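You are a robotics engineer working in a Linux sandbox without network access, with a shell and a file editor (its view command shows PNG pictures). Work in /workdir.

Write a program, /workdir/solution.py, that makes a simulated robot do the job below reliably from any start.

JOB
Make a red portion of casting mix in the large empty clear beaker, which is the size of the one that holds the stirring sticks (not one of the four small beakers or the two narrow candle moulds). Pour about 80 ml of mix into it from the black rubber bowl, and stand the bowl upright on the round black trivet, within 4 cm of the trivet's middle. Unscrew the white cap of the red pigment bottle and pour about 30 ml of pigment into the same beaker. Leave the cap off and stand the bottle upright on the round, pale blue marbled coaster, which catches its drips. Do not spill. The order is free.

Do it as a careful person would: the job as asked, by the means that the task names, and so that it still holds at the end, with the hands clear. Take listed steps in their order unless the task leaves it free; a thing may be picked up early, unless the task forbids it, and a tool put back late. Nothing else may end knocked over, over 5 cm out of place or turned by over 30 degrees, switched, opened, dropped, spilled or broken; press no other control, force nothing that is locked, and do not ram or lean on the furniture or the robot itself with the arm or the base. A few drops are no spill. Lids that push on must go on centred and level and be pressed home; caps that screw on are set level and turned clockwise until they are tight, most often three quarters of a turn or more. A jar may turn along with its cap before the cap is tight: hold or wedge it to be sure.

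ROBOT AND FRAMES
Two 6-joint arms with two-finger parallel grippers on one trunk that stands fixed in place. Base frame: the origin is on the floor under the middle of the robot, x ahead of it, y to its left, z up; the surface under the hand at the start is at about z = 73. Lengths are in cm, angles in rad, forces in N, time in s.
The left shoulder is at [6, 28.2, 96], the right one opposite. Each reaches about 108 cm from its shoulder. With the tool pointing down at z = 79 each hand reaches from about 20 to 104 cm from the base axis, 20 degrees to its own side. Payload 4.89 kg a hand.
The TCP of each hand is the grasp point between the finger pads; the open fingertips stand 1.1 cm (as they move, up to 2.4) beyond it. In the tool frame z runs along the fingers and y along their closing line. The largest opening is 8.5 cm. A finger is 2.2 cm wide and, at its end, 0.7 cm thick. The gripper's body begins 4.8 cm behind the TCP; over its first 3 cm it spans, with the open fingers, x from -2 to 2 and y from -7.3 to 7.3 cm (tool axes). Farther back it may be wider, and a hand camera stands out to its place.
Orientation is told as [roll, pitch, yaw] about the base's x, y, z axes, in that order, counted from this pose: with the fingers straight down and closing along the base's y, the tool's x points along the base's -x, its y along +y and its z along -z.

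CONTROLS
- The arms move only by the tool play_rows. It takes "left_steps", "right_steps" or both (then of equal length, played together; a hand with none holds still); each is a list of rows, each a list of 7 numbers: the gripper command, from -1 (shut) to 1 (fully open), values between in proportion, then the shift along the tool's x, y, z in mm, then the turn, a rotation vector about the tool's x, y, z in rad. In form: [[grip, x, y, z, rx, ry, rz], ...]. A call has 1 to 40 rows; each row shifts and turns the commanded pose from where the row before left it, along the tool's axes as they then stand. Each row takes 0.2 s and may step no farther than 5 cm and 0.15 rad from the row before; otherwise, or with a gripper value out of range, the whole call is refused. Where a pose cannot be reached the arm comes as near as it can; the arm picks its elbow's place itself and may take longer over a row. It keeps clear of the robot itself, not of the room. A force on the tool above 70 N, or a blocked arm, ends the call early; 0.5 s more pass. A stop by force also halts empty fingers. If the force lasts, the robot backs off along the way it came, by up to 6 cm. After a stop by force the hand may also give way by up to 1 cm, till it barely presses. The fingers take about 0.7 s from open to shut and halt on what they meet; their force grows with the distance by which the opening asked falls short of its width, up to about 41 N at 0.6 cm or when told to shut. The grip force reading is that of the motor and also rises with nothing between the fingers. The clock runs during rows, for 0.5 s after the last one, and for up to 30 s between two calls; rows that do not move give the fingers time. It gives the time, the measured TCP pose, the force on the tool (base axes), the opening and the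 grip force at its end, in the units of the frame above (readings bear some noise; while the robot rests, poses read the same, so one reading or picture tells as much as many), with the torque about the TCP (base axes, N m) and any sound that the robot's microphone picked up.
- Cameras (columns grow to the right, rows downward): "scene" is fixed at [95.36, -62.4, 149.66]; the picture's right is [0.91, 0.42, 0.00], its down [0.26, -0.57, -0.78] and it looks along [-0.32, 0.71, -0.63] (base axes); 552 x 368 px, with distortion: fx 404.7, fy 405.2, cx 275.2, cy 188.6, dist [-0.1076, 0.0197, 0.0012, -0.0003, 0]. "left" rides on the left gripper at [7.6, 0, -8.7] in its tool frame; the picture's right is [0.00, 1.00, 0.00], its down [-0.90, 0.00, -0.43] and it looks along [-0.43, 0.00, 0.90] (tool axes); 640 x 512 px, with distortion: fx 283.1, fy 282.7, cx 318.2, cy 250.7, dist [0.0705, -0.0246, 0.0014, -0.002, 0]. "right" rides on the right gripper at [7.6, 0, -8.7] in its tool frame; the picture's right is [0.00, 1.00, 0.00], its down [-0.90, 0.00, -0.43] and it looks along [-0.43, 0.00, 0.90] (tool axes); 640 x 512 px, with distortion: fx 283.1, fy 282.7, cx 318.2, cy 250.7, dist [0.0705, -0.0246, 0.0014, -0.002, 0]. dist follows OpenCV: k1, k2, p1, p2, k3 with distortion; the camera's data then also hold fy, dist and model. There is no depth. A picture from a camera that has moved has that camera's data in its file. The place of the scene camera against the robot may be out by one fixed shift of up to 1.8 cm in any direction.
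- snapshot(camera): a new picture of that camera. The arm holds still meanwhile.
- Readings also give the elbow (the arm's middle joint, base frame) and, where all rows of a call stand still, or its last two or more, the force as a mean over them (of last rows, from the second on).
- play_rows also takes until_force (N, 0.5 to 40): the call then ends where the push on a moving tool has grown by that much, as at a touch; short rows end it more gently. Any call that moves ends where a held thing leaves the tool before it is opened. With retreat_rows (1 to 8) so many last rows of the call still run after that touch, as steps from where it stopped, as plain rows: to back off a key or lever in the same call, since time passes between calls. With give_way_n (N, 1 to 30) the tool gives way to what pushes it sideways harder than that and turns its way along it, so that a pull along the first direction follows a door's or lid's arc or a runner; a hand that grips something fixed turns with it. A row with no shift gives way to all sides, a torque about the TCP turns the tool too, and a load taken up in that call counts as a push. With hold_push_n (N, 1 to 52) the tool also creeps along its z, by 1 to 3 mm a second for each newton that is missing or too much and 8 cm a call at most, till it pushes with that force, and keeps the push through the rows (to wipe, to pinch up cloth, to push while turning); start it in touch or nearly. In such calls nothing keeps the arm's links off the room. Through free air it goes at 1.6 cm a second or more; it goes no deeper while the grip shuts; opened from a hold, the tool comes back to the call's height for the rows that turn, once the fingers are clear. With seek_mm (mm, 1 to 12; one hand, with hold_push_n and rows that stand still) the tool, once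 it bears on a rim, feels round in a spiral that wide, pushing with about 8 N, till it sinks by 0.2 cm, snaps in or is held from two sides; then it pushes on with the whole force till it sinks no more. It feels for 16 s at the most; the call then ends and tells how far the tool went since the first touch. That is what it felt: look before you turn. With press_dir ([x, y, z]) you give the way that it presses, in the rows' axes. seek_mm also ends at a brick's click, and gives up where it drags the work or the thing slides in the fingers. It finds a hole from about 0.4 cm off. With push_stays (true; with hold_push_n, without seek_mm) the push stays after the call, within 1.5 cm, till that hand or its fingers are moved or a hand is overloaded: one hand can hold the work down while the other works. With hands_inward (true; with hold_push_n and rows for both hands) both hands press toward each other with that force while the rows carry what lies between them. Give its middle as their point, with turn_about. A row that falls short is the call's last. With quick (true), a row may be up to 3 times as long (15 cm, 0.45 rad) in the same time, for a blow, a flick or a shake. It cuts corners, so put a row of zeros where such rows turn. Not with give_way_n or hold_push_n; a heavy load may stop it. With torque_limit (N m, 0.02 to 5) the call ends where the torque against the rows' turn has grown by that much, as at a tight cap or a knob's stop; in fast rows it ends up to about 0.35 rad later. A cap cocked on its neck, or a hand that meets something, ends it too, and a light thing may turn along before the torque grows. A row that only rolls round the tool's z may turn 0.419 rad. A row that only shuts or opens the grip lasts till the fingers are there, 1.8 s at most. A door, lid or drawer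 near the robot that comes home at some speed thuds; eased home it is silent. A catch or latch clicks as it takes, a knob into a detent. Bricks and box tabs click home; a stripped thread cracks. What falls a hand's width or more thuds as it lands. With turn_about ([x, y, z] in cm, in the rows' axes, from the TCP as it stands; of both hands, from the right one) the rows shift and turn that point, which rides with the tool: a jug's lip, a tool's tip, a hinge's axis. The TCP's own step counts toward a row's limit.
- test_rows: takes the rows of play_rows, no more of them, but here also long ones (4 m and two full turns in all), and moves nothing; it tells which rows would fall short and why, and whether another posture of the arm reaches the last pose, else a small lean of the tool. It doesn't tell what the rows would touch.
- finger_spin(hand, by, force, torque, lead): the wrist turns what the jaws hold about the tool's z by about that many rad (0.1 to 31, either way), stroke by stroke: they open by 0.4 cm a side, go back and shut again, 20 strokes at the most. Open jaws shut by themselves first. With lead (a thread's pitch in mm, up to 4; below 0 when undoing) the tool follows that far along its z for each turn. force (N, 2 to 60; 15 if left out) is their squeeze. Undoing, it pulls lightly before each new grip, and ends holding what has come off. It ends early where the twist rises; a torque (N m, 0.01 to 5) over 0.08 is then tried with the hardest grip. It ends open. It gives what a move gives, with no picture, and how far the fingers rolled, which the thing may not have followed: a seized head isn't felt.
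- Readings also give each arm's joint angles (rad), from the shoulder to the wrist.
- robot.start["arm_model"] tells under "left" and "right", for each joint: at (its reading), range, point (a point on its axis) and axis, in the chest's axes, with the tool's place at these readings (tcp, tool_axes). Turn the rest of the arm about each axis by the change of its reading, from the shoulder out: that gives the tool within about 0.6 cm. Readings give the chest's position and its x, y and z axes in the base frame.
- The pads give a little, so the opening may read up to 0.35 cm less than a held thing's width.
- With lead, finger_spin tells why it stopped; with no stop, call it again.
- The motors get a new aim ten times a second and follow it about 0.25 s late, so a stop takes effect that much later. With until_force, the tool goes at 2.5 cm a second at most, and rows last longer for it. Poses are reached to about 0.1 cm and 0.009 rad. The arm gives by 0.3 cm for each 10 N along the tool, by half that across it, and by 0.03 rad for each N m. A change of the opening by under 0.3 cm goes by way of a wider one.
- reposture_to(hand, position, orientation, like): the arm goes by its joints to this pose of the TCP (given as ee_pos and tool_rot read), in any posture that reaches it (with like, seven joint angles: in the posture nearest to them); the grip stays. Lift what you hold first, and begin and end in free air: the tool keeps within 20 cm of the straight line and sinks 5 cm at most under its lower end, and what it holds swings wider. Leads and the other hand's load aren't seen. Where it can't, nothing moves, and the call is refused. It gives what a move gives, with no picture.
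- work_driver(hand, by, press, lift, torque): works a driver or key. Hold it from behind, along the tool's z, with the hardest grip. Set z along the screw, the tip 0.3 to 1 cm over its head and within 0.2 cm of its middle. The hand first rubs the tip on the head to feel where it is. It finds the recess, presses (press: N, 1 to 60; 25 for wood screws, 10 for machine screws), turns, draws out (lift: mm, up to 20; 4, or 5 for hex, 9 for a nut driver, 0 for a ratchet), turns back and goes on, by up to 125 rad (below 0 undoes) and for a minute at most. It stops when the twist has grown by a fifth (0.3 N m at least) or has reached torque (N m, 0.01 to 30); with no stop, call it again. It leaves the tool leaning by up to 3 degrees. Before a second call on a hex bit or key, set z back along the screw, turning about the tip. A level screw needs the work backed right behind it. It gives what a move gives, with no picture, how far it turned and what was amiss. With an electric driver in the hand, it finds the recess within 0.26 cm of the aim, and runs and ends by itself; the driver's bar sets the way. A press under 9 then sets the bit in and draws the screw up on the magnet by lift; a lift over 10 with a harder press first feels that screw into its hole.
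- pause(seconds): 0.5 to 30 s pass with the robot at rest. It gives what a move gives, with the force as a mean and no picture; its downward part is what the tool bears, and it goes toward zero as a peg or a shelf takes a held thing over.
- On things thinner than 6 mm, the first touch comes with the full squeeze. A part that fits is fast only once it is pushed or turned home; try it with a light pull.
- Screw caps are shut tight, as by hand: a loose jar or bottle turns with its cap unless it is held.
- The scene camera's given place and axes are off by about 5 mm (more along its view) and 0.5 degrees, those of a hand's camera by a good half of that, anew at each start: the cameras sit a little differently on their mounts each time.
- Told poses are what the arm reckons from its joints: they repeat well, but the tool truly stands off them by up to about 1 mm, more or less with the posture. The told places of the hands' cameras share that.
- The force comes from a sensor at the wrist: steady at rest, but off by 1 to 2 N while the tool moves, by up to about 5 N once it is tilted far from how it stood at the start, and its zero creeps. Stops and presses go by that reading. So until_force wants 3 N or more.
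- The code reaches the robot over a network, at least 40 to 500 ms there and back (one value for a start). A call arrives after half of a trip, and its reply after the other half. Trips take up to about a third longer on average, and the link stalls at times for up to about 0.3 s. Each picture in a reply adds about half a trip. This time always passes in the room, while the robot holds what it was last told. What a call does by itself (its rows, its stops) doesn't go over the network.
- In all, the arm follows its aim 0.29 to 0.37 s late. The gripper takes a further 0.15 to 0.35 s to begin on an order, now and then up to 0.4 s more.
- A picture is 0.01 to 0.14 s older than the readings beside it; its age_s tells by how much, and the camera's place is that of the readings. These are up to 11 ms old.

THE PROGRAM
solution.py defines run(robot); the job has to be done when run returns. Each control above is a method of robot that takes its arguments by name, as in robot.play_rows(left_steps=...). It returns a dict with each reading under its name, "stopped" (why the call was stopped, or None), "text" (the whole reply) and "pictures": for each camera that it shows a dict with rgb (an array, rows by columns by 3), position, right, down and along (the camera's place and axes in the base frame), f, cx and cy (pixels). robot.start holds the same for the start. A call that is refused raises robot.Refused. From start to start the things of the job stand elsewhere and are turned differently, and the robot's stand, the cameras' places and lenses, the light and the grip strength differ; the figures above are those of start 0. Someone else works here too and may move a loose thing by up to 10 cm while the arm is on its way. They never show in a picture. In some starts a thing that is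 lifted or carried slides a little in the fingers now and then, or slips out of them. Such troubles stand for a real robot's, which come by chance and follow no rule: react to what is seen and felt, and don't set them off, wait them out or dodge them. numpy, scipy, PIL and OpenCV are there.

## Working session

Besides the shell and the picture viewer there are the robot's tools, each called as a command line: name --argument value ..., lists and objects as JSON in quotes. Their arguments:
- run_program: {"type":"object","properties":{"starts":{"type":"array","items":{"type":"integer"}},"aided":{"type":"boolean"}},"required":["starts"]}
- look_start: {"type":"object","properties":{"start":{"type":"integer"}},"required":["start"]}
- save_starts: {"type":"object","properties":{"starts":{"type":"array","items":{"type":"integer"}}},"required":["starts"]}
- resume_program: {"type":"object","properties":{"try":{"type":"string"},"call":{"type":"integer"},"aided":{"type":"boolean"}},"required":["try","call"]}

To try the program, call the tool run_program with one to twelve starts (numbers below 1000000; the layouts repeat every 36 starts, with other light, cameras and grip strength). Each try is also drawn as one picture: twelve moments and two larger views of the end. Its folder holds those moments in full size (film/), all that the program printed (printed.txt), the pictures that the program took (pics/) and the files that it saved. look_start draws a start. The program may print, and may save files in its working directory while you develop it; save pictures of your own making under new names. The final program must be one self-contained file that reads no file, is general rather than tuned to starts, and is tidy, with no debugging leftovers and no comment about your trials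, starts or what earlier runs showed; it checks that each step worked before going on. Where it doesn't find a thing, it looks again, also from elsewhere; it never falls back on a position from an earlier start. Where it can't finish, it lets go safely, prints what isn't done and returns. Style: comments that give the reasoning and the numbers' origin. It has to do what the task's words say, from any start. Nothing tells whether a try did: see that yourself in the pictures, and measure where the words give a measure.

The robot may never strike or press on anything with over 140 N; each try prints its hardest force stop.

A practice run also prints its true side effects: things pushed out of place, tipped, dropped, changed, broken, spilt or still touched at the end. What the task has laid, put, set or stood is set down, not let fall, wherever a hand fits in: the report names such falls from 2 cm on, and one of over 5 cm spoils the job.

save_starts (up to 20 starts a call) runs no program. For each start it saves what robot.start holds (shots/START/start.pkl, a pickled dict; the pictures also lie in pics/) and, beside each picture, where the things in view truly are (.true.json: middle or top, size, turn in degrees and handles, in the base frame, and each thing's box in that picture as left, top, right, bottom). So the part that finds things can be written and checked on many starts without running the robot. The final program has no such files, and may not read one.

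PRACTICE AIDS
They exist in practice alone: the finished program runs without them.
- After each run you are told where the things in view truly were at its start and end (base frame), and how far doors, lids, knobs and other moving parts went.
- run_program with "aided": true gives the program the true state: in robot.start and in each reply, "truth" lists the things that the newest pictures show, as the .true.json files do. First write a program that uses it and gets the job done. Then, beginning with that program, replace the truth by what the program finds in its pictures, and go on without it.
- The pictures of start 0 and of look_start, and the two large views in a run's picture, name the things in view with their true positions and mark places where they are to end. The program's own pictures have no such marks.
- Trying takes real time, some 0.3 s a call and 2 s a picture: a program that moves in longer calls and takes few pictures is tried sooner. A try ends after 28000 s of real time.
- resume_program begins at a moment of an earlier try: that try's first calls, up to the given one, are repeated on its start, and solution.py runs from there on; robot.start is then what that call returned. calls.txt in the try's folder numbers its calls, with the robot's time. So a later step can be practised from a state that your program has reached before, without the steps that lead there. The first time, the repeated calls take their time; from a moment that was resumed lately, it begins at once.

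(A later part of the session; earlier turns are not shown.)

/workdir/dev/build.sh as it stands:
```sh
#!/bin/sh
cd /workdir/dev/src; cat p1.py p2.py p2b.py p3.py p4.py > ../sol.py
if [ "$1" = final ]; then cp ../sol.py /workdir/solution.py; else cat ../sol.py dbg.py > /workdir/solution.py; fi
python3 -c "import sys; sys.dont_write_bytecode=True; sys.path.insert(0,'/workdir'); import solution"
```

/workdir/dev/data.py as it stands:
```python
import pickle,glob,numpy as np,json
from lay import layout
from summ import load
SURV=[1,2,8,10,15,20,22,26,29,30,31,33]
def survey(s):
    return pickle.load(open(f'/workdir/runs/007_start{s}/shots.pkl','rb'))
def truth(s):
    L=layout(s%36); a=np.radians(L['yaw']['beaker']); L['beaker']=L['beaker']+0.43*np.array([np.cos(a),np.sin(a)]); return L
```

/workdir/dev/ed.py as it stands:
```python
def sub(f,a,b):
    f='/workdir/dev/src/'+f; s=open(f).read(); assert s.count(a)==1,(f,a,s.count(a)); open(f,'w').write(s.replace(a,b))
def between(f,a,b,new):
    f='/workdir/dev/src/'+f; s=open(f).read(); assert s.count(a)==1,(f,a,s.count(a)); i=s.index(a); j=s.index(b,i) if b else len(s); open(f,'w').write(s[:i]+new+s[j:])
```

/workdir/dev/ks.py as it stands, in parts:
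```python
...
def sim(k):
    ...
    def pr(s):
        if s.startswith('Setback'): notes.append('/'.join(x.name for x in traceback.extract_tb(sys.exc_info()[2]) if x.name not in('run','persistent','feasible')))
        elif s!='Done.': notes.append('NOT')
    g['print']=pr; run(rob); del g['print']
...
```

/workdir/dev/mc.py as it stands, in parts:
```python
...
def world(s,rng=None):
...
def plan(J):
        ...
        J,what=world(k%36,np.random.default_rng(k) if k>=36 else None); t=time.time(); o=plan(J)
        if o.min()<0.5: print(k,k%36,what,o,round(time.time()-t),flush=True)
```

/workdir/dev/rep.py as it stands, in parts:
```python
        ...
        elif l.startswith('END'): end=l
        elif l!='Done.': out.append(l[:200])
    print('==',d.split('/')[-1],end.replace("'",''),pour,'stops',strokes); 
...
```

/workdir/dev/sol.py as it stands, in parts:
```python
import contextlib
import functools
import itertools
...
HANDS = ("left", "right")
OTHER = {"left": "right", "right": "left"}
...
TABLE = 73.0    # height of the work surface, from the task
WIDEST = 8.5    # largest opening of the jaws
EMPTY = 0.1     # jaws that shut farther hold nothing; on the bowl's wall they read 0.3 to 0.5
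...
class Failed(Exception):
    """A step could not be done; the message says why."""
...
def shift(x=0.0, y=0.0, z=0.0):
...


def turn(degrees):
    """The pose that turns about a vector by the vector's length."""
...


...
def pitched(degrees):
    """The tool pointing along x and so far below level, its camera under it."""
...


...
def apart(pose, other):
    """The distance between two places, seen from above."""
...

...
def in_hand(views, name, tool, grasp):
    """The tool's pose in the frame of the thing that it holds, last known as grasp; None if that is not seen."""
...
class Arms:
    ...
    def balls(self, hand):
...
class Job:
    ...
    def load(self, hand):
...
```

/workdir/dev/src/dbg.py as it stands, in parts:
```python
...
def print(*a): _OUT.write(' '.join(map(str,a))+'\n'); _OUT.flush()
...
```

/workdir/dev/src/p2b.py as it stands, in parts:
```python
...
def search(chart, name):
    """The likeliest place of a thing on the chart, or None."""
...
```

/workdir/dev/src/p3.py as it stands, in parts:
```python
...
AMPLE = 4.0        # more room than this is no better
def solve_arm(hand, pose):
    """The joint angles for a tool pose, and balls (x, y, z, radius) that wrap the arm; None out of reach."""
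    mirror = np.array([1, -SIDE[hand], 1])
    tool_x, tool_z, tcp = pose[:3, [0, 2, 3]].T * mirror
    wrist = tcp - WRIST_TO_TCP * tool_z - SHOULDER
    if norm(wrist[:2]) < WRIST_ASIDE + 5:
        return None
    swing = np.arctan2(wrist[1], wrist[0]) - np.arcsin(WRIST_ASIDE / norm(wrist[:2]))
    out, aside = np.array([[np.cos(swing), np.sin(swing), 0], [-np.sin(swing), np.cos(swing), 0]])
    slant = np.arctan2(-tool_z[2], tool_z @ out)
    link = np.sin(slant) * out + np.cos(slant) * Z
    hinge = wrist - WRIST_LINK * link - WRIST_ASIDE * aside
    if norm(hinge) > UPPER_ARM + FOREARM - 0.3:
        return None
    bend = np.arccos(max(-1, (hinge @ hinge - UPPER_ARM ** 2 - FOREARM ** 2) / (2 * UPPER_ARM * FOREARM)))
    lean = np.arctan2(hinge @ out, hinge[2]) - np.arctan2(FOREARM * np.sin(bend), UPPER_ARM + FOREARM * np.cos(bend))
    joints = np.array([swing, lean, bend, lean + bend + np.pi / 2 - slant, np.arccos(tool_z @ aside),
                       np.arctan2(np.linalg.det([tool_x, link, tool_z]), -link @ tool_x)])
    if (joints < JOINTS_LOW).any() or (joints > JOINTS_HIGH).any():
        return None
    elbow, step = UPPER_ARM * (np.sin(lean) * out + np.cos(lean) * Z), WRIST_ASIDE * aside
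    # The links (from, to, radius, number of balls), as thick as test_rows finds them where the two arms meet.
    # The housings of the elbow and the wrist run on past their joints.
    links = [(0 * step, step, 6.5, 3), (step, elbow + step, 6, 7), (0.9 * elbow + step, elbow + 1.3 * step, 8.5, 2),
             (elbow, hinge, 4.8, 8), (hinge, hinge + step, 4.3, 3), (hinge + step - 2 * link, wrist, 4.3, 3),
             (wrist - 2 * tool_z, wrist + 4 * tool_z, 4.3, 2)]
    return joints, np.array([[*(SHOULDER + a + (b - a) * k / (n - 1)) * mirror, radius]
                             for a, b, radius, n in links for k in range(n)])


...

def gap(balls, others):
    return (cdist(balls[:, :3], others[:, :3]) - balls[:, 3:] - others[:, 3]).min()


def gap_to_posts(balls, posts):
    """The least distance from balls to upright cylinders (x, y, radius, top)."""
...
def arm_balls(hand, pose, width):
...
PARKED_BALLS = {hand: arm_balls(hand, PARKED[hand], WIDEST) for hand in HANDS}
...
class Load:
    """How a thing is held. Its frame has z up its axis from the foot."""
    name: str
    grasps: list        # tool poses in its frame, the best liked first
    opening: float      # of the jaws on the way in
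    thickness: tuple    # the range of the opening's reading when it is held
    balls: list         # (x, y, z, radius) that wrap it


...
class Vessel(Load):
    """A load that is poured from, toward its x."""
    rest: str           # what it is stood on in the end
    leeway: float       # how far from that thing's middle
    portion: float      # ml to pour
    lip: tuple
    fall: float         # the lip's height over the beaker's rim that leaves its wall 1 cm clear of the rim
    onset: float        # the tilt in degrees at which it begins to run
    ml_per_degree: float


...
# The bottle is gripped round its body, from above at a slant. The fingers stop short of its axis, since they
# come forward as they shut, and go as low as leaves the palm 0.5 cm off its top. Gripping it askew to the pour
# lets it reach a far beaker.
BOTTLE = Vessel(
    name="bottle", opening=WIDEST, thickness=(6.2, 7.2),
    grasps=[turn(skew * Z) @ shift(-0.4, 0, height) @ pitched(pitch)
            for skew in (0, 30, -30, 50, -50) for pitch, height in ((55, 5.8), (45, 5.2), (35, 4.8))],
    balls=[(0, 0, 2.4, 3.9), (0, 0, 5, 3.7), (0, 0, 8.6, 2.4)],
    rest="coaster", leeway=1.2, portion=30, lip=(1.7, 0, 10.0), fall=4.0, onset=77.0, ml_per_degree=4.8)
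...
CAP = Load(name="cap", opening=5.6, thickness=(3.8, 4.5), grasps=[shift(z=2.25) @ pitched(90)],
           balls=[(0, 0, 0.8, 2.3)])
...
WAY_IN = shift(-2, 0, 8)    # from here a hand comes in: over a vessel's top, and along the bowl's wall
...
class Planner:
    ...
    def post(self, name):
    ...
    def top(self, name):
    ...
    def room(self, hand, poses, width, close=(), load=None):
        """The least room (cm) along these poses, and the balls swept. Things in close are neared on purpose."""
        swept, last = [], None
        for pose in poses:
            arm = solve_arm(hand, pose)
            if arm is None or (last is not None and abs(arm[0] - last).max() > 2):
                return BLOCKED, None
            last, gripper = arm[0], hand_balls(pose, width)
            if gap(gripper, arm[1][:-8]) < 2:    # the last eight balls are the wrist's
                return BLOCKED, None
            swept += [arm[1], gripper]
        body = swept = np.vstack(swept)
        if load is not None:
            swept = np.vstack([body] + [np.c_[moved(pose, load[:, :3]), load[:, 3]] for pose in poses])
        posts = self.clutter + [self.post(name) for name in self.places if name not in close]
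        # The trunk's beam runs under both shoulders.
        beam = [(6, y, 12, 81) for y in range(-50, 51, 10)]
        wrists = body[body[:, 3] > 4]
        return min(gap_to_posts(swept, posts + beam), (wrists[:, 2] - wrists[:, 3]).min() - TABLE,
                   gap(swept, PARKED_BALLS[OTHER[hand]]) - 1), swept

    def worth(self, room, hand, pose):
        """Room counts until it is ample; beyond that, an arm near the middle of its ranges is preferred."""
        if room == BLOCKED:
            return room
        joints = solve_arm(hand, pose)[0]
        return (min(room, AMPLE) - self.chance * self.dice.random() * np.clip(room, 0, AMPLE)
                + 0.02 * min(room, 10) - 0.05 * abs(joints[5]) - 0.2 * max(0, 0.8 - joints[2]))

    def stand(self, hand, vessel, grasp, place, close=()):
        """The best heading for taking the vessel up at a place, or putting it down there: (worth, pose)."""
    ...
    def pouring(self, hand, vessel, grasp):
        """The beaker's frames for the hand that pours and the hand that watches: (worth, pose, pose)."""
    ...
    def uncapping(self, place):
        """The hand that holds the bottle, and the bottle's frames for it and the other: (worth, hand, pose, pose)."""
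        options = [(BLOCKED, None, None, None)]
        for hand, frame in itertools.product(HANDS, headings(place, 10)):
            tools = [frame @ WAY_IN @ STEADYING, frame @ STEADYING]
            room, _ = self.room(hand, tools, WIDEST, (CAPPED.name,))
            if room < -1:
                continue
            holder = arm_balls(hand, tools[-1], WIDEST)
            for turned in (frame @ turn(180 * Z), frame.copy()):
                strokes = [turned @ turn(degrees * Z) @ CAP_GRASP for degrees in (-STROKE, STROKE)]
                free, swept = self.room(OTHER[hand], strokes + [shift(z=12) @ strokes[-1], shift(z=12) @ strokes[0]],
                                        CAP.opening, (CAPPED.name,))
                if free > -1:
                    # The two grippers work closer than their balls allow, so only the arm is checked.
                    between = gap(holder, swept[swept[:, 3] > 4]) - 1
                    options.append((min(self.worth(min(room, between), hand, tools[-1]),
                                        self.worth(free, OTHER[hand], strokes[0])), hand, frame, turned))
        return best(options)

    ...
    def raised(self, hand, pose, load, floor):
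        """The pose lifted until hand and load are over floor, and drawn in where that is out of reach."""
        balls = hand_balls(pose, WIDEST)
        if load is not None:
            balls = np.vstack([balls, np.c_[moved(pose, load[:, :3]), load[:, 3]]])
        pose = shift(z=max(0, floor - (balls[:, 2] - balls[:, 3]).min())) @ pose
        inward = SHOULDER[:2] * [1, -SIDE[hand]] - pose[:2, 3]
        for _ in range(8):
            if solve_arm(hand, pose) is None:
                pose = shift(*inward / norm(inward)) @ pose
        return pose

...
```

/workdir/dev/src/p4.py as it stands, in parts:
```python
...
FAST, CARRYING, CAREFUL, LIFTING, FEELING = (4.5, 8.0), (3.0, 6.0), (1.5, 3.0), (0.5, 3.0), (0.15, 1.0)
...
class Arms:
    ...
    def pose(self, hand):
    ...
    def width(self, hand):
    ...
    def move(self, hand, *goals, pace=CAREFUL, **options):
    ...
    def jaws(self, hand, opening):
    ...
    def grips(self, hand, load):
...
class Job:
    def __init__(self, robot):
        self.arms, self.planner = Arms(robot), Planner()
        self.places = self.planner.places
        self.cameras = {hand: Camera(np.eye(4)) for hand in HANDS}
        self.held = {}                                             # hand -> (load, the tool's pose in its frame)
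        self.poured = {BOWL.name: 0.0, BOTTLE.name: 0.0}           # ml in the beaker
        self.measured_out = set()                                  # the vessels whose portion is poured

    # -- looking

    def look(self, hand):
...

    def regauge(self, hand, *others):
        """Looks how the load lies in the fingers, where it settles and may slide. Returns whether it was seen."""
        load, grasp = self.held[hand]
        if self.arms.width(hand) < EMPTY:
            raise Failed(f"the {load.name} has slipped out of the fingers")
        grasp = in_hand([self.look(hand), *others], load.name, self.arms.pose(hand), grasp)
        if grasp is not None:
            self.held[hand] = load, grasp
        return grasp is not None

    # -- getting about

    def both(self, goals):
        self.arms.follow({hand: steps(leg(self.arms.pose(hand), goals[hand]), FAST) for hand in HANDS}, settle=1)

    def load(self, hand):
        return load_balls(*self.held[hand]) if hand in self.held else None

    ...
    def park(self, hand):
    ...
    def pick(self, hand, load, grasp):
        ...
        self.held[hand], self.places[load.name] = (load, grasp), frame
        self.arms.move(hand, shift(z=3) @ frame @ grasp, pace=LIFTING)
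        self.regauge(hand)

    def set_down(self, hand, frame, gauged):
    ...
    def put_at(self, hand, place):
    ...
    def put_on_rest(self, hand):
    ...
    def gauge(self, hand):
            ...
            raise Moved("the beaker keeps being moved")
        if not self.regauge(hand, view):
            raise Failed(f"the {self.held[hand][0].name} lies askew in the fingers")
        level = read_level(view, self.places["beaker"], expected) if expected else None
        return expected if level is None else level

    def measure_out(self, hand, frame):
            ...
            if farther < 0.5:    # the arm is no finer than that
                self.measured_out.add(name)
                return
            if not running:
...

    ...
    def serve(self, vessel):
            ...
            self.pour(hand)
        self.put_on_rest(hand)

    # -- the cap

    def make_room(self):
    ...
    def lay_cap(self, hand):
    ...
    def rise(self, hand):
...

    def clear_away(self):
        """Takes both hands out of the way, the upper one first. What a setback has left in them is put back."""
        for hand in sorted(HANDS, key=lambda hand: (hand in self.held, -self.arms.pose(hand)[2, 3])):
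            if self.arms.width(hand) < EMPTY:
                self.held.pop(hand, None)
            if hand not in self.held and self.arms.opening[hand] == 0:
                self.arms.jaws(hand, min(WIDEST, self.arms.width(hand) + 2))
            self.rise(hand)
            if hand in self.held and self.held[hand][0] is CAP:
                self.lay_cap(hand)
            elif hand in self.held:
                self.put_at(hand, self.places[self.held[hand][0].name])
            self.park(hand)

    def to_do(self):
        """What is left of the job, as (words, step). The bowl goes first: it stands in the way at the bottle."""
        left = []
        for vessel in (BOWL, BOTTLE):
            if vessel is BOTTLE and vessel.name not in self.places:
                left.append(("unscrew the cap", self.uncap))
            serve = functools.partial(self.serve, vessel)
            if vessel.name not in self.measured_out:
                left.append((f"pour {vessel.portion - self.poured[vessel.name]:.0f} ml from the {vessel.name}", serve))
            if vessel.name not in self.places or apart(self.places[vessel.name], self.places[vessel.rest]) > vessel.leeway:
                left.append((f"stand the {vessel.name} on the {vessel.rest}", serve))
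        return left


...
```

```bash
cd /workdir/dev; export OMP_NUM_THREADS=1; cat > e.py <<'EOF'
from ed import *
sub('p3.py','''elbow + 1.3 * step, 8.5, 2),
             (elbow, hinge, 4.8, 8), (hinge, hinge + step, 4.3, 3), (hinge + step - 2 * link, wrist, 4.3, 3),
             (wrist - 2 * tool_z, wrist + 4 * tool_z, 4.3, 2)]''','''elbow + 1.3 * step, 8, 2),
             (elbow, hinge, 4.8, 8), (hinge - 2 * aside, hinge + step, 4.8, 3),
             (hinge + step - 2 * link, wrist, 4.3, 3), (wrist - 2 * tool_z, wrist + 4 * tool_z, 4.3, 2)]''')
sub('p3.py','''                    # The two grippers work closer than their balls allow, so only the arm is checked.
                    between = gap(holder, swept[swept[:, 3] > 4]) - 1
''','''                    # The two grippers work close together, but always alike; so each is checked against the other arm.
                    between = min(gap(holder, limbs(swept)), gap(limbs(holder), swept)) - 1.5
''')
sub('p3.py','''        wrists = body[body[:, 3] > 4]
        return min(gap_to_posts(swept, posts + beam), (wrists[:, 2] - wrists[:, 3]).min() - TABLE,
                   gap(swept, PARKED_BALLS[OTHER[hand]]) - 1), swept
''','''        return min(gap_to_posts(swept, posts + beam), underside(limbs(body)) - TABLE,
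                   gap(swept, PARKED_BALLS[OTHER[hand]]) - 1), swept
''')
sub('p3.py','''floor - (balls[:, 2] - balls[:, 3]).min()))''','''floor - underside(balls)))''')
sub('p3.py','''def gap(balls, others):''','''def limbs(balls):
    """The arm's balls among these: the gripper's are smaller."""
    return balls[balls[:, 3] > 4]


def underside(balls):
    return (balls[:, 2] - balls[:, 3]).min()


def gap(balls, others):''')
sub('p3.py','''        return (min(room, AMPLE) - self.chance * self.dice.random() * np.clip(room, 0, AMPLE)
                + 0.02 * min(room, 10) - 0.05 * abs(joints[5]) - 0.2 * max(0, 0.8 - joints[2]))
''','''        # A nearly straight elbow leaves no reach for corrections, which counts like a want of room.
        useful = min(room, AMPLE, 7 * joints[2])
        return useful - self.chance * self.dice.random() * max(useful, 0) + 0.02 * min(room, 10) - 0.05 * abs(joints[5])
''')
EOF
python3 e.py && ./build.sh; python3 - <<'EOF'
import pickle
exec(open('/workdir/dev/sol.py').read())
B=pickle.load(open('guardB.pkl','rb'))
print(np.percentile([gap(arm_balls(a,A,8.5),arm_balls(b,P,8.5)) for a,b,A,P,Q in B],[0,10,25,50,75,90,97,100]).round(1))
EOF
python3 t30.py 017_start153 014_start131 014_start140; sed -i 's/if o.min()<0.5/if o.min()<1.2/' mc.py; (python3 ks.py "range(0,36)" > ks1.txt 2>&1 & python3 mc.py 0 36 > ks2.txt 2>&1; wait); cat ks1.txt; echo; cat ks2.txt | head -30
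```

```text
[-4.9 -2.1 -0.9 -0.4  0.1  0.5  1.   1.6]
start131 37 right ['1.0 fing-fing5', '-0.1 cam-fore35', '10.6 w1-body12', '1.8 elb-elb27']
start140 47 right ['1.2 fing-fing5', '3.9 cam-fore35', '11.3 w1-body12', '3.8 elb-elb27']
start153 45 left ['1.5 fing-fing5', '0.2 fing-w136', '10.7 w1-body12', '7.6 w1-fore35']

30 30  [4.3 2.7 4.5 0.9] 3
```

```bash
cd /workdir/dev; python3 - <<'EOF'
import re,glob,numpy as np,collections
S=collections.defaultdict(list)
for f in glob.glob('/workdir/runs/01[1247]*/log.txt'):
    for l in open(f):
        if m:=re.search(r'regauge pic\d+ (\d)v (\S+) (\S+).*\] (\S+)',l): S['regauge',m[1],float(m[4])>3].append(max(float(m[2]),float(m[3])))
        if m:=re.search(r'confirm pic\d+ ([a-z ]*) (\d\.\d\d) ',l): S[m[1]].append(float(m[2]))
for k,v in S.items(): print(k,len(v),np.sort(v)[:5],np.median(v))
EOF
cat exp/f1.py
```

```text
# fault injection for practice: wrong beliefs stand in for moved things, opened jaws for slips
import random
_done=set(); _ap=Job.approach; _sv=Job.survey; _pk=Job.pick
def _survey(self):
    _sv(self); rng=random.Random(int(self.places['trivet'][0,3]*1000)+len(_done))
    stage='a' if 'bowl' not in self.measured_out else 'b' if 'bottle' not in self.places else 'c'
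    n=sum(k[0]==stage for k in _done); _done.add((stage,n))
    names={('a',0):['bowl'],('a',1):['beaker','trivet'],('b',0):['capped bottle'],('c',0):['bottle'],('c',1):['beaker','coaster']}.get((stage,n),[])
    for name in names:
        posts=np.array(self.planner.clutter+[self.planner.post(k) for k in self.places if k not in(name,'scale')]); posts=posts[posts[:,3]>77]
        for _ in range(99):
            a=rng.uniform(0,7); d=rng.choice([2.5,6,9.5,9.5])*np.array([np.cos(a),np.sin(a)]); q=self.places[name][:2,3]+d
            if (norm(posts[:,:2]-q)-posts[:,2]-self.planner.post(name)[2]).min()>2 and 28<q[0]<100:
                self.places[name]=shift(*d)@self.places[name]; print('FAKE',name,d.round(1)); break
Job.survey=_survey
def _pick(self,hand,load,grasp):
    if ('s',load.name) in _done or load is CAPPED: return _pk(self,hand,load,grasp)
    _done.add(('s',load.name)); _pk(self,hand,load,grasp)
    if load is BOWL:
        self.arms.move(hand,shift(z=-2)@self.arms.pose(hand)); self.arms.jaws(hand,2); self.arms.move(hand,shift(z=4)@self.arms.pose(hand)); self.arms.jaws(hand,0)
    raise Failed('FAKE slip or stop')
Job.pick=_pickTraceback (most recent call last):
  File "<stdin>", line 5, in <module>
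ValueError: could not convert string to float: '[-0.03'
```

```bash
cd /workdir/dev; python3 - <<'EOF'
import re,glob,numpy as np,collections
S=collections.defaultdict(list)
for f in glob.glob('/workdir/runs/01[247]*/log.txt'):
    for l in open(f):
        if m:=re.search(r'regauge pic\d+ (\d)v (\S+) (\S+).*\] (\S+)',l): S['regauge',m[1],float(m[4])>3].append(max(float(m[2]),float(m[3])))
        if m:=re.search(r'confirm pic\d+ ([a-z ]*) (\d\.\d\d) ',l): S[m[1]].append(float(m[2]))
for k,v in S.items(): print(k,len(v),np.sort(v)[:5],np.median(v))
EOF
```

```text
bowl 58 [0.58 0.59 0.6  0.6  0.6 ] 0.715
('regauge', '1', False) 87 [0.57 0.59 0.6  0.61 0.63] 0.76
beaker 296 [0.44 0.45 0.46 0.46 0.47] 0.61
('regauge', '2', False) 90 [0.58 0.58 0.58 0.59 0.6 ] 0.67
trivet 58 [0.44 0.46 0.47 0.48 0.5 ] 0.73
capped bottle 156 [0.52 0.54 0.55 0.55 0.57] 0.74
('regauge', '1', True) 106 [0.56 0.61 0.62 0.63 0.64] 0.77
bottle 62 [0.57 0.6  0.63 0.66 0.67] 0.74
('regauge', '2', True) 92 [0.5  0.51 0.51 0.51 0.52] 0.66
coaster 57 [0.12 0.52 0.6  0.62 0.62] 0.71
```

```bash
cd /workdir/dev; export OMP_NUM_THREADS=1; cat > e.py <<'EOF'
from ed import *
sub('p1.py','''import contextlib
''','''"""Makes a red portion of casting mix: 80 ml from the bowl and 30 ml of pigment go into the large beaker.

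The job goes in rounds. Each round looks the bench over with both hand cameras and does the next step that is
left: pour from the bowl and stand it on the trivet; unscrew the cap; pour from the bottle and stand it on the
coaster. While one hand pours, the other reads the beaker's level. A step that goes wrong puts back what it
holds, and the next round takes it up from what is then seen.

Lengths are in cm, angles in degrees (those of the joints in rad). A pose is a 4 x 4 matrix; a thing's frame has
its origin in the middle of its foot and z up its axis.
"""

import contextlib
''')
sub('p3.py','''"""How a thing is held. Its frame has z up its axis from the foot."""''','''"""How a thing is held."""''')
sub('p3.py','''    lip: tuple
    fall: float         # the lip's height over the beaker's rim that leaves its wall 1 cm clear of the rim
    onset: float        # the tilt in degrees at which it begins to run
    ml_per_degree: float
''','''    lip: tuple          # the point of its rim over which the liquid runs
    fall: float         # the lip's height over the beaker's rim that leaves its wall 1 cm clear of the rim
    # These two follow from its shape and how full it is. They size the dips; the beaker's level decides.
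    onset: float        # the tilt at which the liquid reaches the lip
    ml_per_degree: float
''')
sub('p3.py','''# come forward as they shut, and go as low as leaves the palm 0.5 cm off its top. Gripping it askew to the pour
# lets it reach a far beaker.''','''# come forward as they shut, and go as low as keeps the palm off its top and the camera off the table.
# Gripping it askew to the pour lets it reach a far beaker.''')
between('p4.py','''    def regauge(self''','''    # -- getting about''','''    def regauge(self, hand, *others):
        """Looks how the load lies in the fingers, where it settles and may slide. Returns whether it was seen."""
        load, grasp = self.held[hand]
        if self.arms.width(hand) < EMPTY:
            raise Failed(f"the {load.name} has slipped out of the fingers")
        grasp = in_hand([self.look(hand), *others], load.name, self.arms.pose(hand), grasp)
        if grasp is not None:
            self.held[hand] = load, grasp
        return grasp is not None

    def check_hold(self, hand, *others):
        load, _ = self.held[hand]
        if not (self.regauge(hand, *others) and self.arms.grips(hand, load)):
            raise Failed(f"the {load.name} lies badly in the fingers")

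''')
sub('p4.py','''        self.arms.move(hand, shift(z=3) @ frame @ grasp, pace=LIFTING)
        self.regauge(hand)''','''        self.arms.move(hand, shift(z=3) @ frame @ grasp, pace=LIFTING)
        self.check_hold(hand)''')
sub('p4.py','''        if not self.regauge(hand, view):
            raise Failed(f"the {self.held[hand][0].name} lies askew in the fingers")
''','''        self.check_hold(hand, view)
''')
sub('p4.py','''        self.regauge(hand)
        try:''','''        self.check_hold(hand)
        try:''')
sub('p4.py','''        self.put_on_rest(hand)

''','''        self.put_on_rest(hand)
        self.stood.add(vessel.name)

''')
sub('p4.py','''        self.measured_out = set()                                  # the vessels whose portion is poured
''','''        self.measured_out = set()                                  # the vessels whose portion is poured
        self.stood = set()                                         # those that have been set down on their rest
''')
sub('p4.py','''                self.measured_out.add(name)
''','''                print(f"Poured {self.poured[name]:.0f} ml from the {name}.")
                self.measured_out.add(name)
''')
between('p4.py','''    def clear_away(self):''','''    def to_do(self):''','''    def clear_away(self):
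        """Takes both hands out of the way, the upper one first. What a setback has left in them is put down."""
        self.held = {hand: hold for hand, hold in self.held.items() if self.arms.width(hand) >= EMPTY}
        for hand in sorted(HANDS, key=lambda hand: -self.arms.pose(hand)[2, 3]):
            load, _ = self.held.get(hand, (None, None))
            if load is None and self.arms.opening[hand] == 0:
                self.arms.jaws(hand, min(WIDEST, self.arms.width(hand) + 2))
            self.rise(hand)
            if not isinstance(load, Vessel):    # parking would tip it
                self.park(hand)
        for hand, (load, _) in list(self.held.items()):
            if load is CAP:
                self.lay_cap(hand)
            else:
                self.put_at(hand, self.places[load.name])
            self.park(hand)

    def at_rest(self, vessel):
        return (vessel.name in self.stood and vessel.name in self.places
                and apart(self.places[vessel.name], self.places[vessel.rest]) <= vessel.leeway)

''')
sub('p4.py','''            if vessel.name not in self.places or apart(self.places[vessel.name], self.places[vessel.rest]) > vessel.leeway:
''','''            if not self.at_rest(vessel):
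''')
EOF
python3 e.py && ./build.sh; awk 'length>120{print FILENAME": "FNR}' src/p*.py; python3 -m pyflakes sol.py 2>&1 | head; sed -i "s/elif s!='Done.'/elif s.startswith('Not')/" ks.py;  (python3 ks.py "range(36,72)" > ks1.txt 2>&1 & python3 ks.py "range(72,108)" > ks2.txt 2>&1; wait); cat ks1.txt ks2.txt | head -30
```

```text
python3.13: No module named pyflakes
52 16 coaster [109.  -5.] ['serve', 'NOT']   
56 20 beaker [103.  -6.] ['serve', 'NOT']   
96 24 coaster [104.  -4.] ['serve', 'NOT']   
```

```bash
cd /workdir/dev; export OMP_NUM_THREADS=1; cat > t36.py <<'EOF'
exec(open('/workdir/dev/mc.py').read().split("if __name__=='__main__'")[0])
for k in map(int,sys.argv[1:]):
    J,what=world(k%36,np.random.default_rng(k) if k>=36 else None); print(what,plan(J)); P=J.planner
    for r,g in enumerate(BOTTLE.grasps[:9]):
        print(r,[(round(float(P.stand(h,BOTTLE,g,P.places['bottle'])[0]),1),round(float(P.stand(h,BOTTLE,g,P.top('coaster'))[0]),1),round(float(P.pouring(h,BOTTLE,g)[0]),1)) for h in HANDS])
EOF
python3 t36.py 96 30
```

```text
coaster [104.  -4.] [ 4.3  4.1  4.4 -1.5]
0 [(4.1, -10.0, 1.9), (4.1, -10.0, 1.9)]
1 [(4.1, -10.0, 2.3), (4.1, -1.5, 2.3)]
2 [(4.1, -10.0, 4.0), (4.0, -3.6, 4.0)]
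3 [(4.1, -10.0, 4.0), (4.1, -10.0, 4.1)]
4 [(4.1, -10.0, 4.0), (4.1, -1.5, 4.1)]
5 [(4.1, -10.0, 4.0), (4.0, -3.6, 4.1)]
6 [(4.1, -10.0, 4.1), (4.1, -10.0, 4.0)]
7 [(4.1, -10.0, 4.1), (4.1, -1.5, 4.0)]
8 [(4.1, -10.0, 4.1), (4.0, -3.6, 4.0)]
 [4.3 2.7 4.5 0.9]
0 [(4.1, 0.6, 1.5), (4.1, -10.0, 1.9)]
1 [(4.1, 0.8, 2.1), (4.1, -10.0, 2.3)]
2 [(4.1, 0.6, 3.8), (4.1, -10.0, 4.1)]
3 [(4.1, 0.6, 2.1), (4.1, -10.0, 4.1)]
4 [(4.1, 0.8, 2.1), (4.1, -10.0, 4.1)]
5 [(4.1, -0.1, 3.7), (4.1, -10.0, 4.1)]
6 [(4.1, 0.6, 2.1), (4.1, -10.0, 4.0)]
7 [(4.1, 0.8, 2.2), (4.1, -10.0, 4.0)]
8 [(4.1, 0.6, 2.2), (4.1, -10.0, 4.0)]
```

```bash
cd /workdir/dev; export OMP_NUM_THREADS=1; cat > t37.py <<'EOF'
exec(open('/workdir/dev/mc.py').read().split("if __name__=='__main__'")[0])
nm=['sh']*3+['up']*7+['elb']*2+['fore']*8+['w1']*3+['w2']*3+['w3']*2+(['fing']*4+['body'])*2+['body']*3+['cam']*2+['box']
def val(P,place,opts,step):
    top=(-10,)
    for h in HANDS:
        for pitch,ht in opts:
            g=shift(-.4,0,ht)@pitched(pitch)
            for d in range(-80,81,step):
                pose=place@turn(d*Z); r,sw=P.room(h,[pose@WAY_IN@g,pose@g],8.5,('bottle','capped bottle','coaster'))
                if r>top[0]: top=(r,h,pitch,d,sw)
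    return top
for k in map(int,sys.argv[1:]):
    J,_=world(k); P=J.planner; P.places['bowl']=P.top('trivet'); print(k,P.places['scale'][:2,3],P.places['coaster'][:2,3])
    for y in range(-20,31,7):
        row=''
        for x in (100,103,106,109):
            pl=shift(x,y,TABLE+.95); a=val(P,pl,((55,5.8),(45,5.2),(35,4.8)),10); b=val(P,pl,((55,5.8),(50,5.6),(45,5.6),(40,5.6),(35,5.4)),5); w=''
            if -10<a[0]<0.5:
                posts=P.clutter+[P.post(n) for n in ('scale','beaker','bowl')]; M=np.array([[gap_to_posts(s[None],[q]) for q in posts] for s in a[4]]); i,j=np.unravel_index(M.argmin(),M.shape); w=f'{nm[i%44]}-{j}'
            row+=' | %5.1f %5.1f %-8s'%(min(a[0],9),min(b[0],9),w)
        print('%3d'%y,row)
EOF
python3 t37.py 24 30 11
```

```text
24 [82.2 -9.6] [100.6   2.9]
-20  |  -1.1  -0.9 fing-1   |   1.0   1.0          |   2.5   2.5          |  -2.4  -0.3 fore-1  
-13  |   3.5   3.5          |   2.7   3.0          |   2.1   2.1          |  -7.0  -4.3 w1-1    
 -6  |   3.9   5.3          |   2.6   2.9          |  -2.4  -1.8 fore-1   | -10.0 -10.0         
  1  |   7.3   7.4          |   4.1   6.0          | -10.0 -10.0          | -10.0 -10.0         
  8  |   7.7   7.9          |   8.0   8.0          |   4.1   5.7          | -10.0 -10.0         
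 15  |   8.5   8.5          |   8.5   8.5          |   6.9   7.4          |   3.3   3.9         
 22  |   8.5   8.5          |   7.8   7.8          |   5.6   6.3          |   3.8   4.2         
 29  |   4.0   4.4          |   1.8   2.2          |   0.3   0.3 fing-11  |  -1.1  -0.7 body-11 
30 [92.2 -4.6] [92.1 26.7]
-20  |  -3.8  -3.8 fing-1   |  -3.8  -3.8 fing-1   |  -3.8  -3.8 body-1   |  -4.3  -3.5 body-1  
-13  |  -3.3  -3.0 fing-1   |  -3.8  -3.8 body-1   |  -3.1  -3.0 cam-1    |  -4.8  -3.4 w1-8    
 -6  |   2.2   2.2          |   1.5   1.8          |   1.0   1.0          | -10.0 -10.0         
  1  |   2.6   2.7          |   2.5   2.9          | -10.0 -10.0          | -10.0 -10.0         
  8  |   4.6   4.6          |   5.3   5.3          |   1.7   3.9          | -10.0 -10.0         
 15  |   8.1   8.5          |   7.9   7.9          |   6.1   6.1          |   1.1   1.5         
 22  |   6.7   6.8          |   8.4   8.5          |   7.4   7.4          |   1.8   4.1         
 29  |   6.3   6.3          |   7.9   7.9          |   6.0   6.4          |   5.2   5.2         
11 [92.2 -4.6] [96.5  9.6]
-20  |  -3.8  -3.8 fing-1   |  -3.8  -3.8 fing-1   |  -3.8  -3.8 body-1   |  -4.3  -3.5 body-1  
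-13  |  -3.3  -3.0 fing-1   |  -3.8  -3.8 body-1   |  -3.1  -3.0 cam-1    |  -4.8  -3.4 w1-8    
 -6  |   2.2   2.2          |   1.5   1.8          |   1.0   1.0          | -10.0 -10.0         
  1  |   2.6   2.7          |   2.5   2.9          | -10.0 -10.0          | -10.0 -10.0         
  8  |   4.6   4.6          |   5.3   5.3          |   1.7   3.9          | -10.0 -10.0         
 15  |   8.1   8.5          |   7.9   7.9          |   6.1   6.1          |   1.1   1.5         
 22  |   6.7   6.8          |   8.4   8.5          |   7.4   7.4          |   1.8   4.1         
 29  |   6.3   6.3          |   7.9   7.9          |   6.0   6.4          |   5.2   5.2         
```

```bash
cd /workdir/dev; export OMP_NUM_THREADS=1; sed -i 's/if o.min()<1.2/if o.min()<0/' mc.py; (nohup python3 mc.py 144 400 > mc1.txt 2>&1 &) ; cat > exp/f2.py <<'EOF'

# recovery practice: opened jaws stand in for slips
_done=set(); _un=Job.unscrew; _ch=Job.check_hold; _lc=Job.lay_cap
def _mode(self): return int(self.places['scale'][0,3]+.5)//5%3
def _unscrew(self,hand,frame):
    _un(self,hand,frame)
    if 'u' in _done: return
    _done.add('u'); print('FAKE mode',_mode(self))
    if _mode(self)==0: self.arms.jaws(hand,5.6); self.arms.move(hand,shift(z=4)@self.arms.pose(hand)); self.arms.jaws(hand,0); raise Failed('FAKE cap falls back')
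    if _mode(self)==1: raise Failed('FAKE stop with cap')
    self.arms.move(hand,shift(z=8)@self.arms.pose(hand)); self.arms.jaws(hand,5.6); self.arms.jaws(hand,0); raise Failed('FAKE cap falls from 10 cm')
Job.unscrew=_unscrew
def _check(self,hand,*o):
    n=self.held[hand][0].name
    if n not in _done:
        _done.add(n); print('FAKE drop',n); self.arms.jaws(hand,self.arms.width(hand)+.6); self.arms.jaws(hand,0)
    return _ch(self,hand,*o)
Job.check_hold=_check
EOF
cat sol.py exp/f2.py src/dbg.py > ../solution.py
```

```text
(no output)
```

run_program --starts '[3,6,9]' --aided true

```text
start 3: the program ran to its end; ended at 740 s after 335 calls; force stops 0; side effects: none; picture: runs/018_start3/film.png
truly, at the start (base frame, cm): rubber mixing bowl middle [82.2, -4.6, 80.3], turned -88.0 degrees; large beaker middle [55.9, 20.1, 77.9], turned -102.0 degrees; trivet top [44.4, -36.4, 74.4], turned -37.0 degrees; pigment bottle middle [71.1, 12.9, 78.0], turned -3.0 degrees; blue marbled coaster middle [91.5, 18.2, 73.5], turned -19.0 degrees; blue pigment cap middle [72.5, 36.5, 82.5], turned -95.0 degrees; yellow pigment cap middle [72.0, 26.5, 82.5], turned -80.0 degrees; pigment bottle middle [72.5, 36.5, 78.0], turned -95.0 degrees; pigment bottle middle [72.0, 26.5, 78.0], turned -80.0 degrees; small beaker middle [70.0, 45.8, 76.7], turned -80.0 degrees; red pigment cap middle [71.1, 12.9, 82.5], turned -3.0 degrees; small beaker middle [79.9, 44.8, 76.7], turned -65.0 degrees; power button middle [71.8, -9.4, 74.8], slid to -0.0 (shut 0.0, open 0.1); small beaker middle [71.1, 53.8, 76.7], turned -105.0 degrees; tare button middle [73.4, -9.7, 75.1], slid to -0.0 (shut 0.0, open 0.1); stirring stick middle [72.8, -36.2,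 80.4], turned -143.0 degrees
truly, at the end (base frame, cm): rubber mixing bowl middle [44.5, -36.6, 78.8], turned -42.0 degrees; large beaker middle [55.9, 20.1, 77.9], turned -102.0 degrees; trivet top [44.4, -36.4, 74.4], turned -37.0 degrees; pigment bottle middle [91.6, 18.2, 79.0], turned 55.0 degrees; blue marbled coaster middle [91.5, 18.2, 73.5], turned -19.0 degrees; trivet middle [44.4, -36.4, 73.7], turned -37.0 degrees; stirring stick middle [71.8, -38.9, 80.4], turned -81.0 degrees; blue pigment cap middle [72.5, 36.5, 82.5], turned -95.0 degrees; stirring stick middle [72.4, -40.3, 80.4], turned -50.0 degrees; pillar candle mould middle [70.0, -49.0, 78.0], turned -90.0 degrees; stirring stick middle [71.9, -37.5, 80.4], turned -111.0 degrees; stirring stick middle [73.5, -41.1, 80.4], turned -21.0 degrees; small beaker middle [70.0, 45.8, 76.7], turned -80.0 degrees; small beaker middle [71.1, 53.8, 76.7], turned -105.0 degrees; stirring stick middle [72.8, -36.2, 80.4], turned -143.0 degrees; stirring stick middle [74.9, -41.2, 80.4], turned 8.0 degrees
truly, parts that move: power button slides from 0 (shut) to 1 (open) mm: -0 at the start, -0 to -0 on the way, -0 at the end; tare button slides from 0 (shut) to 1 (open) mm: -0 at the start, -0 to -0 on the way, -0 at the end; timer button slides from 0 (shut) to 1 (open) mm: -0 at the start, -0 to -0 on the way, -0 at the end; unit button slides from 0 (shut) to 1 (open) mm: -0 at the start, -0 to -0 on the way, -0 at the end; pail handle turns from 122 (shut) to 0 (open) degrees: 122 at the start, 122 to 122 on the way, 122 at the end

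start 6: the program ran to its end; ended at 825 s after 389 calls; force stops 0; side effects: none; picture: runs/018_start6/film.png
truly, at the start (base frame, cm): rubber mixing bowl middle [92.2, -4.6, 80.3], turned -88.0 degrees; large beaker middle [54.5, 6.4, 77.9], turned 9.0 degrees; trivet top [59.0, -19.3, 74.4], turned -130.0 degrees; pigment bottle middle [72.0, 15.0, 78.0], turned -90.0 degrees; blue marbled coaster middle [85.0, 10.9, 73.5], turned 105.0 degrees; red pigment cap middle [72.0, 15.0, 82.5], turned -90.0 degrees; trivet middle [59.0, -19.3, 73.7], turned -130.0 degrees; yellow pigment cap middle [82.0, 26.5, 82.5], turned -80.0 degrees
truly, at the end (base frame, cm): rubber mixing bowl middle [58.9, -19.3, 78.8], turned -107.0 degrees; large beaker middle [52.7, 5.7, 77.9], turned 7.0 degrees; pigment bottle middle [85.2, 10.8, 79.0], turned -46.0 degrees; blue marbled coaster middle [85.0, 10.9, 73.5], turned 105.0 degrees
truly, parts that move: power button slides from 0 (shut) to 1 (open) mm: -0 at the start, -0 to -0 on the way, -0 at the end; tare button slides from 0 (shut) to 1 (open) mm: -0 at the start, -0 to -0 on the way, -0 at the end; timer button slides from 0 (shut) to 1 (open) mm: -0 at the start, -0 to -0 on the way, -0 at the end; unit button slides from 0 (shut) to 1 (open) mm: -0 at the start, -0 to -0 on the way, -0 at the end

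start 9: the program ran to its end; ended at 735 s after 346 calls; force stops 0; side effects: none; picture: runs/018_start9/film.png
truly, at the start (base frame, cm): rubber mixing bowl middle [87.2, -4.6, 80.3], turned -88.0 degrees; large beaker middle [62.9, -11.1, 77.9], turned -74.0 degrees; trivet top [58.1, -36.0, 74.4], turned -70.0 degrees; pigment bottle middle [79.4, 9.1, 78.0], turned -106.0 degrees; blue marbled coaster middle [100.8, 13.8, 73.5], turned 0.0 degrees; yellow pigment cap middle [77.0, 26.5, 82.5], turned -80.0 degrees; blue pigment cap middle [77.5, 36.5, 82.5], turned -95.0 degrees; pigment bottle middle [77.0, 26.5, 78.0], turned -80.0 degrees; red pigment cap middle [79.4, 9.1, 82.5], turned -106.0 degrees; pigment bottle middle [77.5, 36.5, 78.0], turned -95.0 degrees; small beaker middle [75.0, 45.8, 76.7], turned -80.0 degrees; trivet middle [58.1, -36.0, 73.7], turned -70.0 degrees
truly, at the end (base frame, cm): rubber mixing bowl middle [57.9, -35.8, 78.8], turned -110.0 degrees; large beaker middle [62.9, -11.1, 77.9], turned -74.0 degrees; trivet top [58.1, -36.0, 74.4], turned -70.0 degrees; pigment bottle middle [101.0, 13.6, 79.0], turned 136.0 degrees; blue marbled coaster middle [100.8, 13.8, 73.5], turned 0.0 degrees; trivet middle [58.1, -36.0, 73.7], turned -70.0 degrees; stirring stick middle [76.8, -38.9, 80.4], turned -81.0 degrees; pillar candle mould middle [75.0, -49.0, 78.0], turned -90.0 degrees; stirring stick middle [77.4, -40.3, 80.4], turned -50.0 degrees; blue pigment cap middle [77.5, 36.5, 82.5], turned -95.0 degrees; stirring stick middle [76.9, -37.5, 80.4], turned -111.0 degrees; small beaker middle [75.0, 45.8, 76.7], turned -80.0 degrees; stirring stick middle [78.5, -41.1, 80.4], turned -21.0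 degrees; tabbed wick middle [71.6, -62.7, 74.0], turned 91.0 degrees; stirring stick middle [77.8, -36.2, 80.4], turned -143.0 degrees; stirring stick middle [79.9, -41.2, 80.4], turned 8.0 degrees
truly, parts that move: power button slides from 0 (shut) to 1 (open) mm: -0 at the start, -0 to -0 on the way, -0 at the end; tare button slides from 0 (shut) to 1 (open) mm: -0 at the start, -0 to -0 on the way, -0 at the end; timer button slides from 0 (shut) to 1 (open) mm: -0 at the start, -0 to -0 on the way, -0 at the end; unit button slides from 0 (shut) to 1 (open) mm: -0 at the start, -0 to -0 on the way, -0 at the end
```

```bash
cd /workdir/dev; ./build.sh; sed -i "s/elif l!='Done.'/elif l!='Done.' and not l.startswith('Poured')/" rep.py; python3 rep.py 018 25 | cut -c1-2200; cat mc1.txt
```

```text
== 018_start3 END 739.8 {bowl: 83.2, bottle: 30.1}  47.9:41 52.2:83 (77) 79.2:80 80.7:80 78.4:87 82.5:101 83.7:101 83.5:103 83.8:107 stops 8
    FAKE drop bowl | 69 regauge pic16 1v 0.10 0.37 [0. 0. 0.] [0. 0. 0.] 0.36 NONE | Setback: the bowl lies badly in the fingers | put_at | 78 regauge pic17 1v 0.12 0.31 [0. 0. 0.] [0. 0. 0.] 0.36 NONE | FAKE mode 1 | Setback: FAKE stop with cap | FAKE drop bottle | 458 regauge pic80 1v 0.39 0.42 [-0.15 -0.04 -0.06] [ 0.1 -0.7 -0.1] 6.52 | STOP stopped in row 9 (right hand): the held thing left the tool; the commanded [('[70.55, 12.65, 96.47]', '[-2.2, 1.2, 3.5]', 2.0)] | TEXT heard: thud | Setback: a move was stopped: stopped in row 9 (right hand): the held thing left the tool; the commanded pose is now the measured one | put_at | Setback: the bottle has slipped out of the fingers | 587 regauge pic106 2v 0.49 0.64 [ 0.04 0.09 -0.14] [ 0.8 4. -1.1] 6.52 SLID
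== 018_start6 END 825.3 {bowl: 82.0, bottle: 29.9}  47.9:42 52.2:73 52.7:81 (86) 79.2:90 80.8:98 84.5:116 stops 16
    FAKE drop bowl | 64 regauge pic16 1v 0.16 0.44 [0. 0. 0.] [0. 0. 0.] 0.36 NONE | Setback: the bowl lies badly in the fingers | put_at | 72 regauge pic17 1v 0.07 0.31 [0. 0. 0.] [0. 0. 0.] 0.32 NONE | FAKE mode 0 | Setback: FAKE cap falls back | FAKE drop bottle | 532 regauge pic99 1v 0.34 0.41 [-0.08 -0.07 0.04] [ 0.2 -0.9 -0.3] 6.76 | 556 regauge pic104 2v 0.30 0.37 [0. 0. 0.] [ 0. -0. -0.] 6.76 NONE | Setback: the bottle lies badly in the fingers | put_at | Setback: a move was stopped: stopped in row 7 (left hand): the force on the tool changed by as much as was asked; the commanded pose now lies on the row's line, as far along as the tool got | put_at | Setback: a move was stopped: stopped in row 7 (left hand): the force on the tool changed by as much as was asked; the commanded pose now lies on the row's line, as far along as the tool got | put_at | Setback: a move was stopped: stopped in row 7 (left hand): the force on the tool changed by as much as was asked; the commanded pose now lies on the row's line, as far along as the tool got | put_at | 616 regauge pic108 1v 0.38 0.35 [ 0.01 -0.04 0. ] [ 0.3 -0.3 -0.4] 6.76 | Setback: a move was stopped: stopped in row 7 (left hand): the force on the tool changed by as much as was asked; the commanded pose now lies on the row's line, as far along as the tool got | put_at | 629 regauge pic109 1v 0.37 0.43 [ 0.1 -0.03 -0.07] [-0.1 0.5 0.1] 6.76 | Setback: a move was stopped: stopped in row 7 (left hand): the force on the tool changed by as much as was asked; the commanded pose now lies on the row's line, as far along as the tool got | put_at | Setback: a move was stopped: stopped in row 7 (left hand): the force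 on the tool changed by as much as was asked; the commanded pose now lies on the row's line, as far along as the tool got
== 018_start9 END 734.8 {bowl: 78.8, bottle: 30.8}  47.9:49 51.3:78 (77) 79.2:77 81.2:80 82.6:88 86.2:103 87.0:108 stops 9
    FAKE drop bowl | 68 regauge pic16 1v 0.41 0.77 [ 0.2 0.03 -1.46] [2.3 0.3 0.3] 0.48 SLID | 136 regauge pic28 1v 0.64 0.80 [-0.08 0.23 -0.58] [1.4 0.6 0.1] 0.32 SLID | FAKE mode 2 | TEXT heard: thud | Setback: FAKE cap falls from 10 cm | 333 confirm pic61 capped bottle 0.44 NONE | FAKE drop bottle | Setback: the bottle lies badly in the fingers | STOP stopped in row 4 (left hand): the held thing left the tool; the commanded p [('[79.04, 8.67, 84.96]', '[-3.1, 1.4, 22.9]', 3.49)] | Setback: a move was stopped: stopped in row 4 (left hand): the held thing left the tool; the commanded pose is now the measured one | put_at | 494 regauge pic83 1v 0.24 0.33 [ 0. -0. 0.] [ 0. -0. 0.] 3.49 NONE | 559 regauge pic100 1v 0.50 0.76 [ 0.42 -0.06 0.2 ] [-0.3 -7. 0.4] 6.76 SLID
226 10 coaster [ 99. -14.] [ 4.3  4.   4.7 -1.5] 2
240 24 coaster [107.   4.] [  4.3   4.1   4.5 -10.1] 2
307 19 coaster [104.  -1.] [ 4.3  3.2  4.2 -0.6] 2
353 29 beaker [104.   9.] [-10.    2.7   4.6  -0.1] 4
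385 25 coaster [108. -18.] [ 4.3  2.9  4.6 -1.5] 2
```

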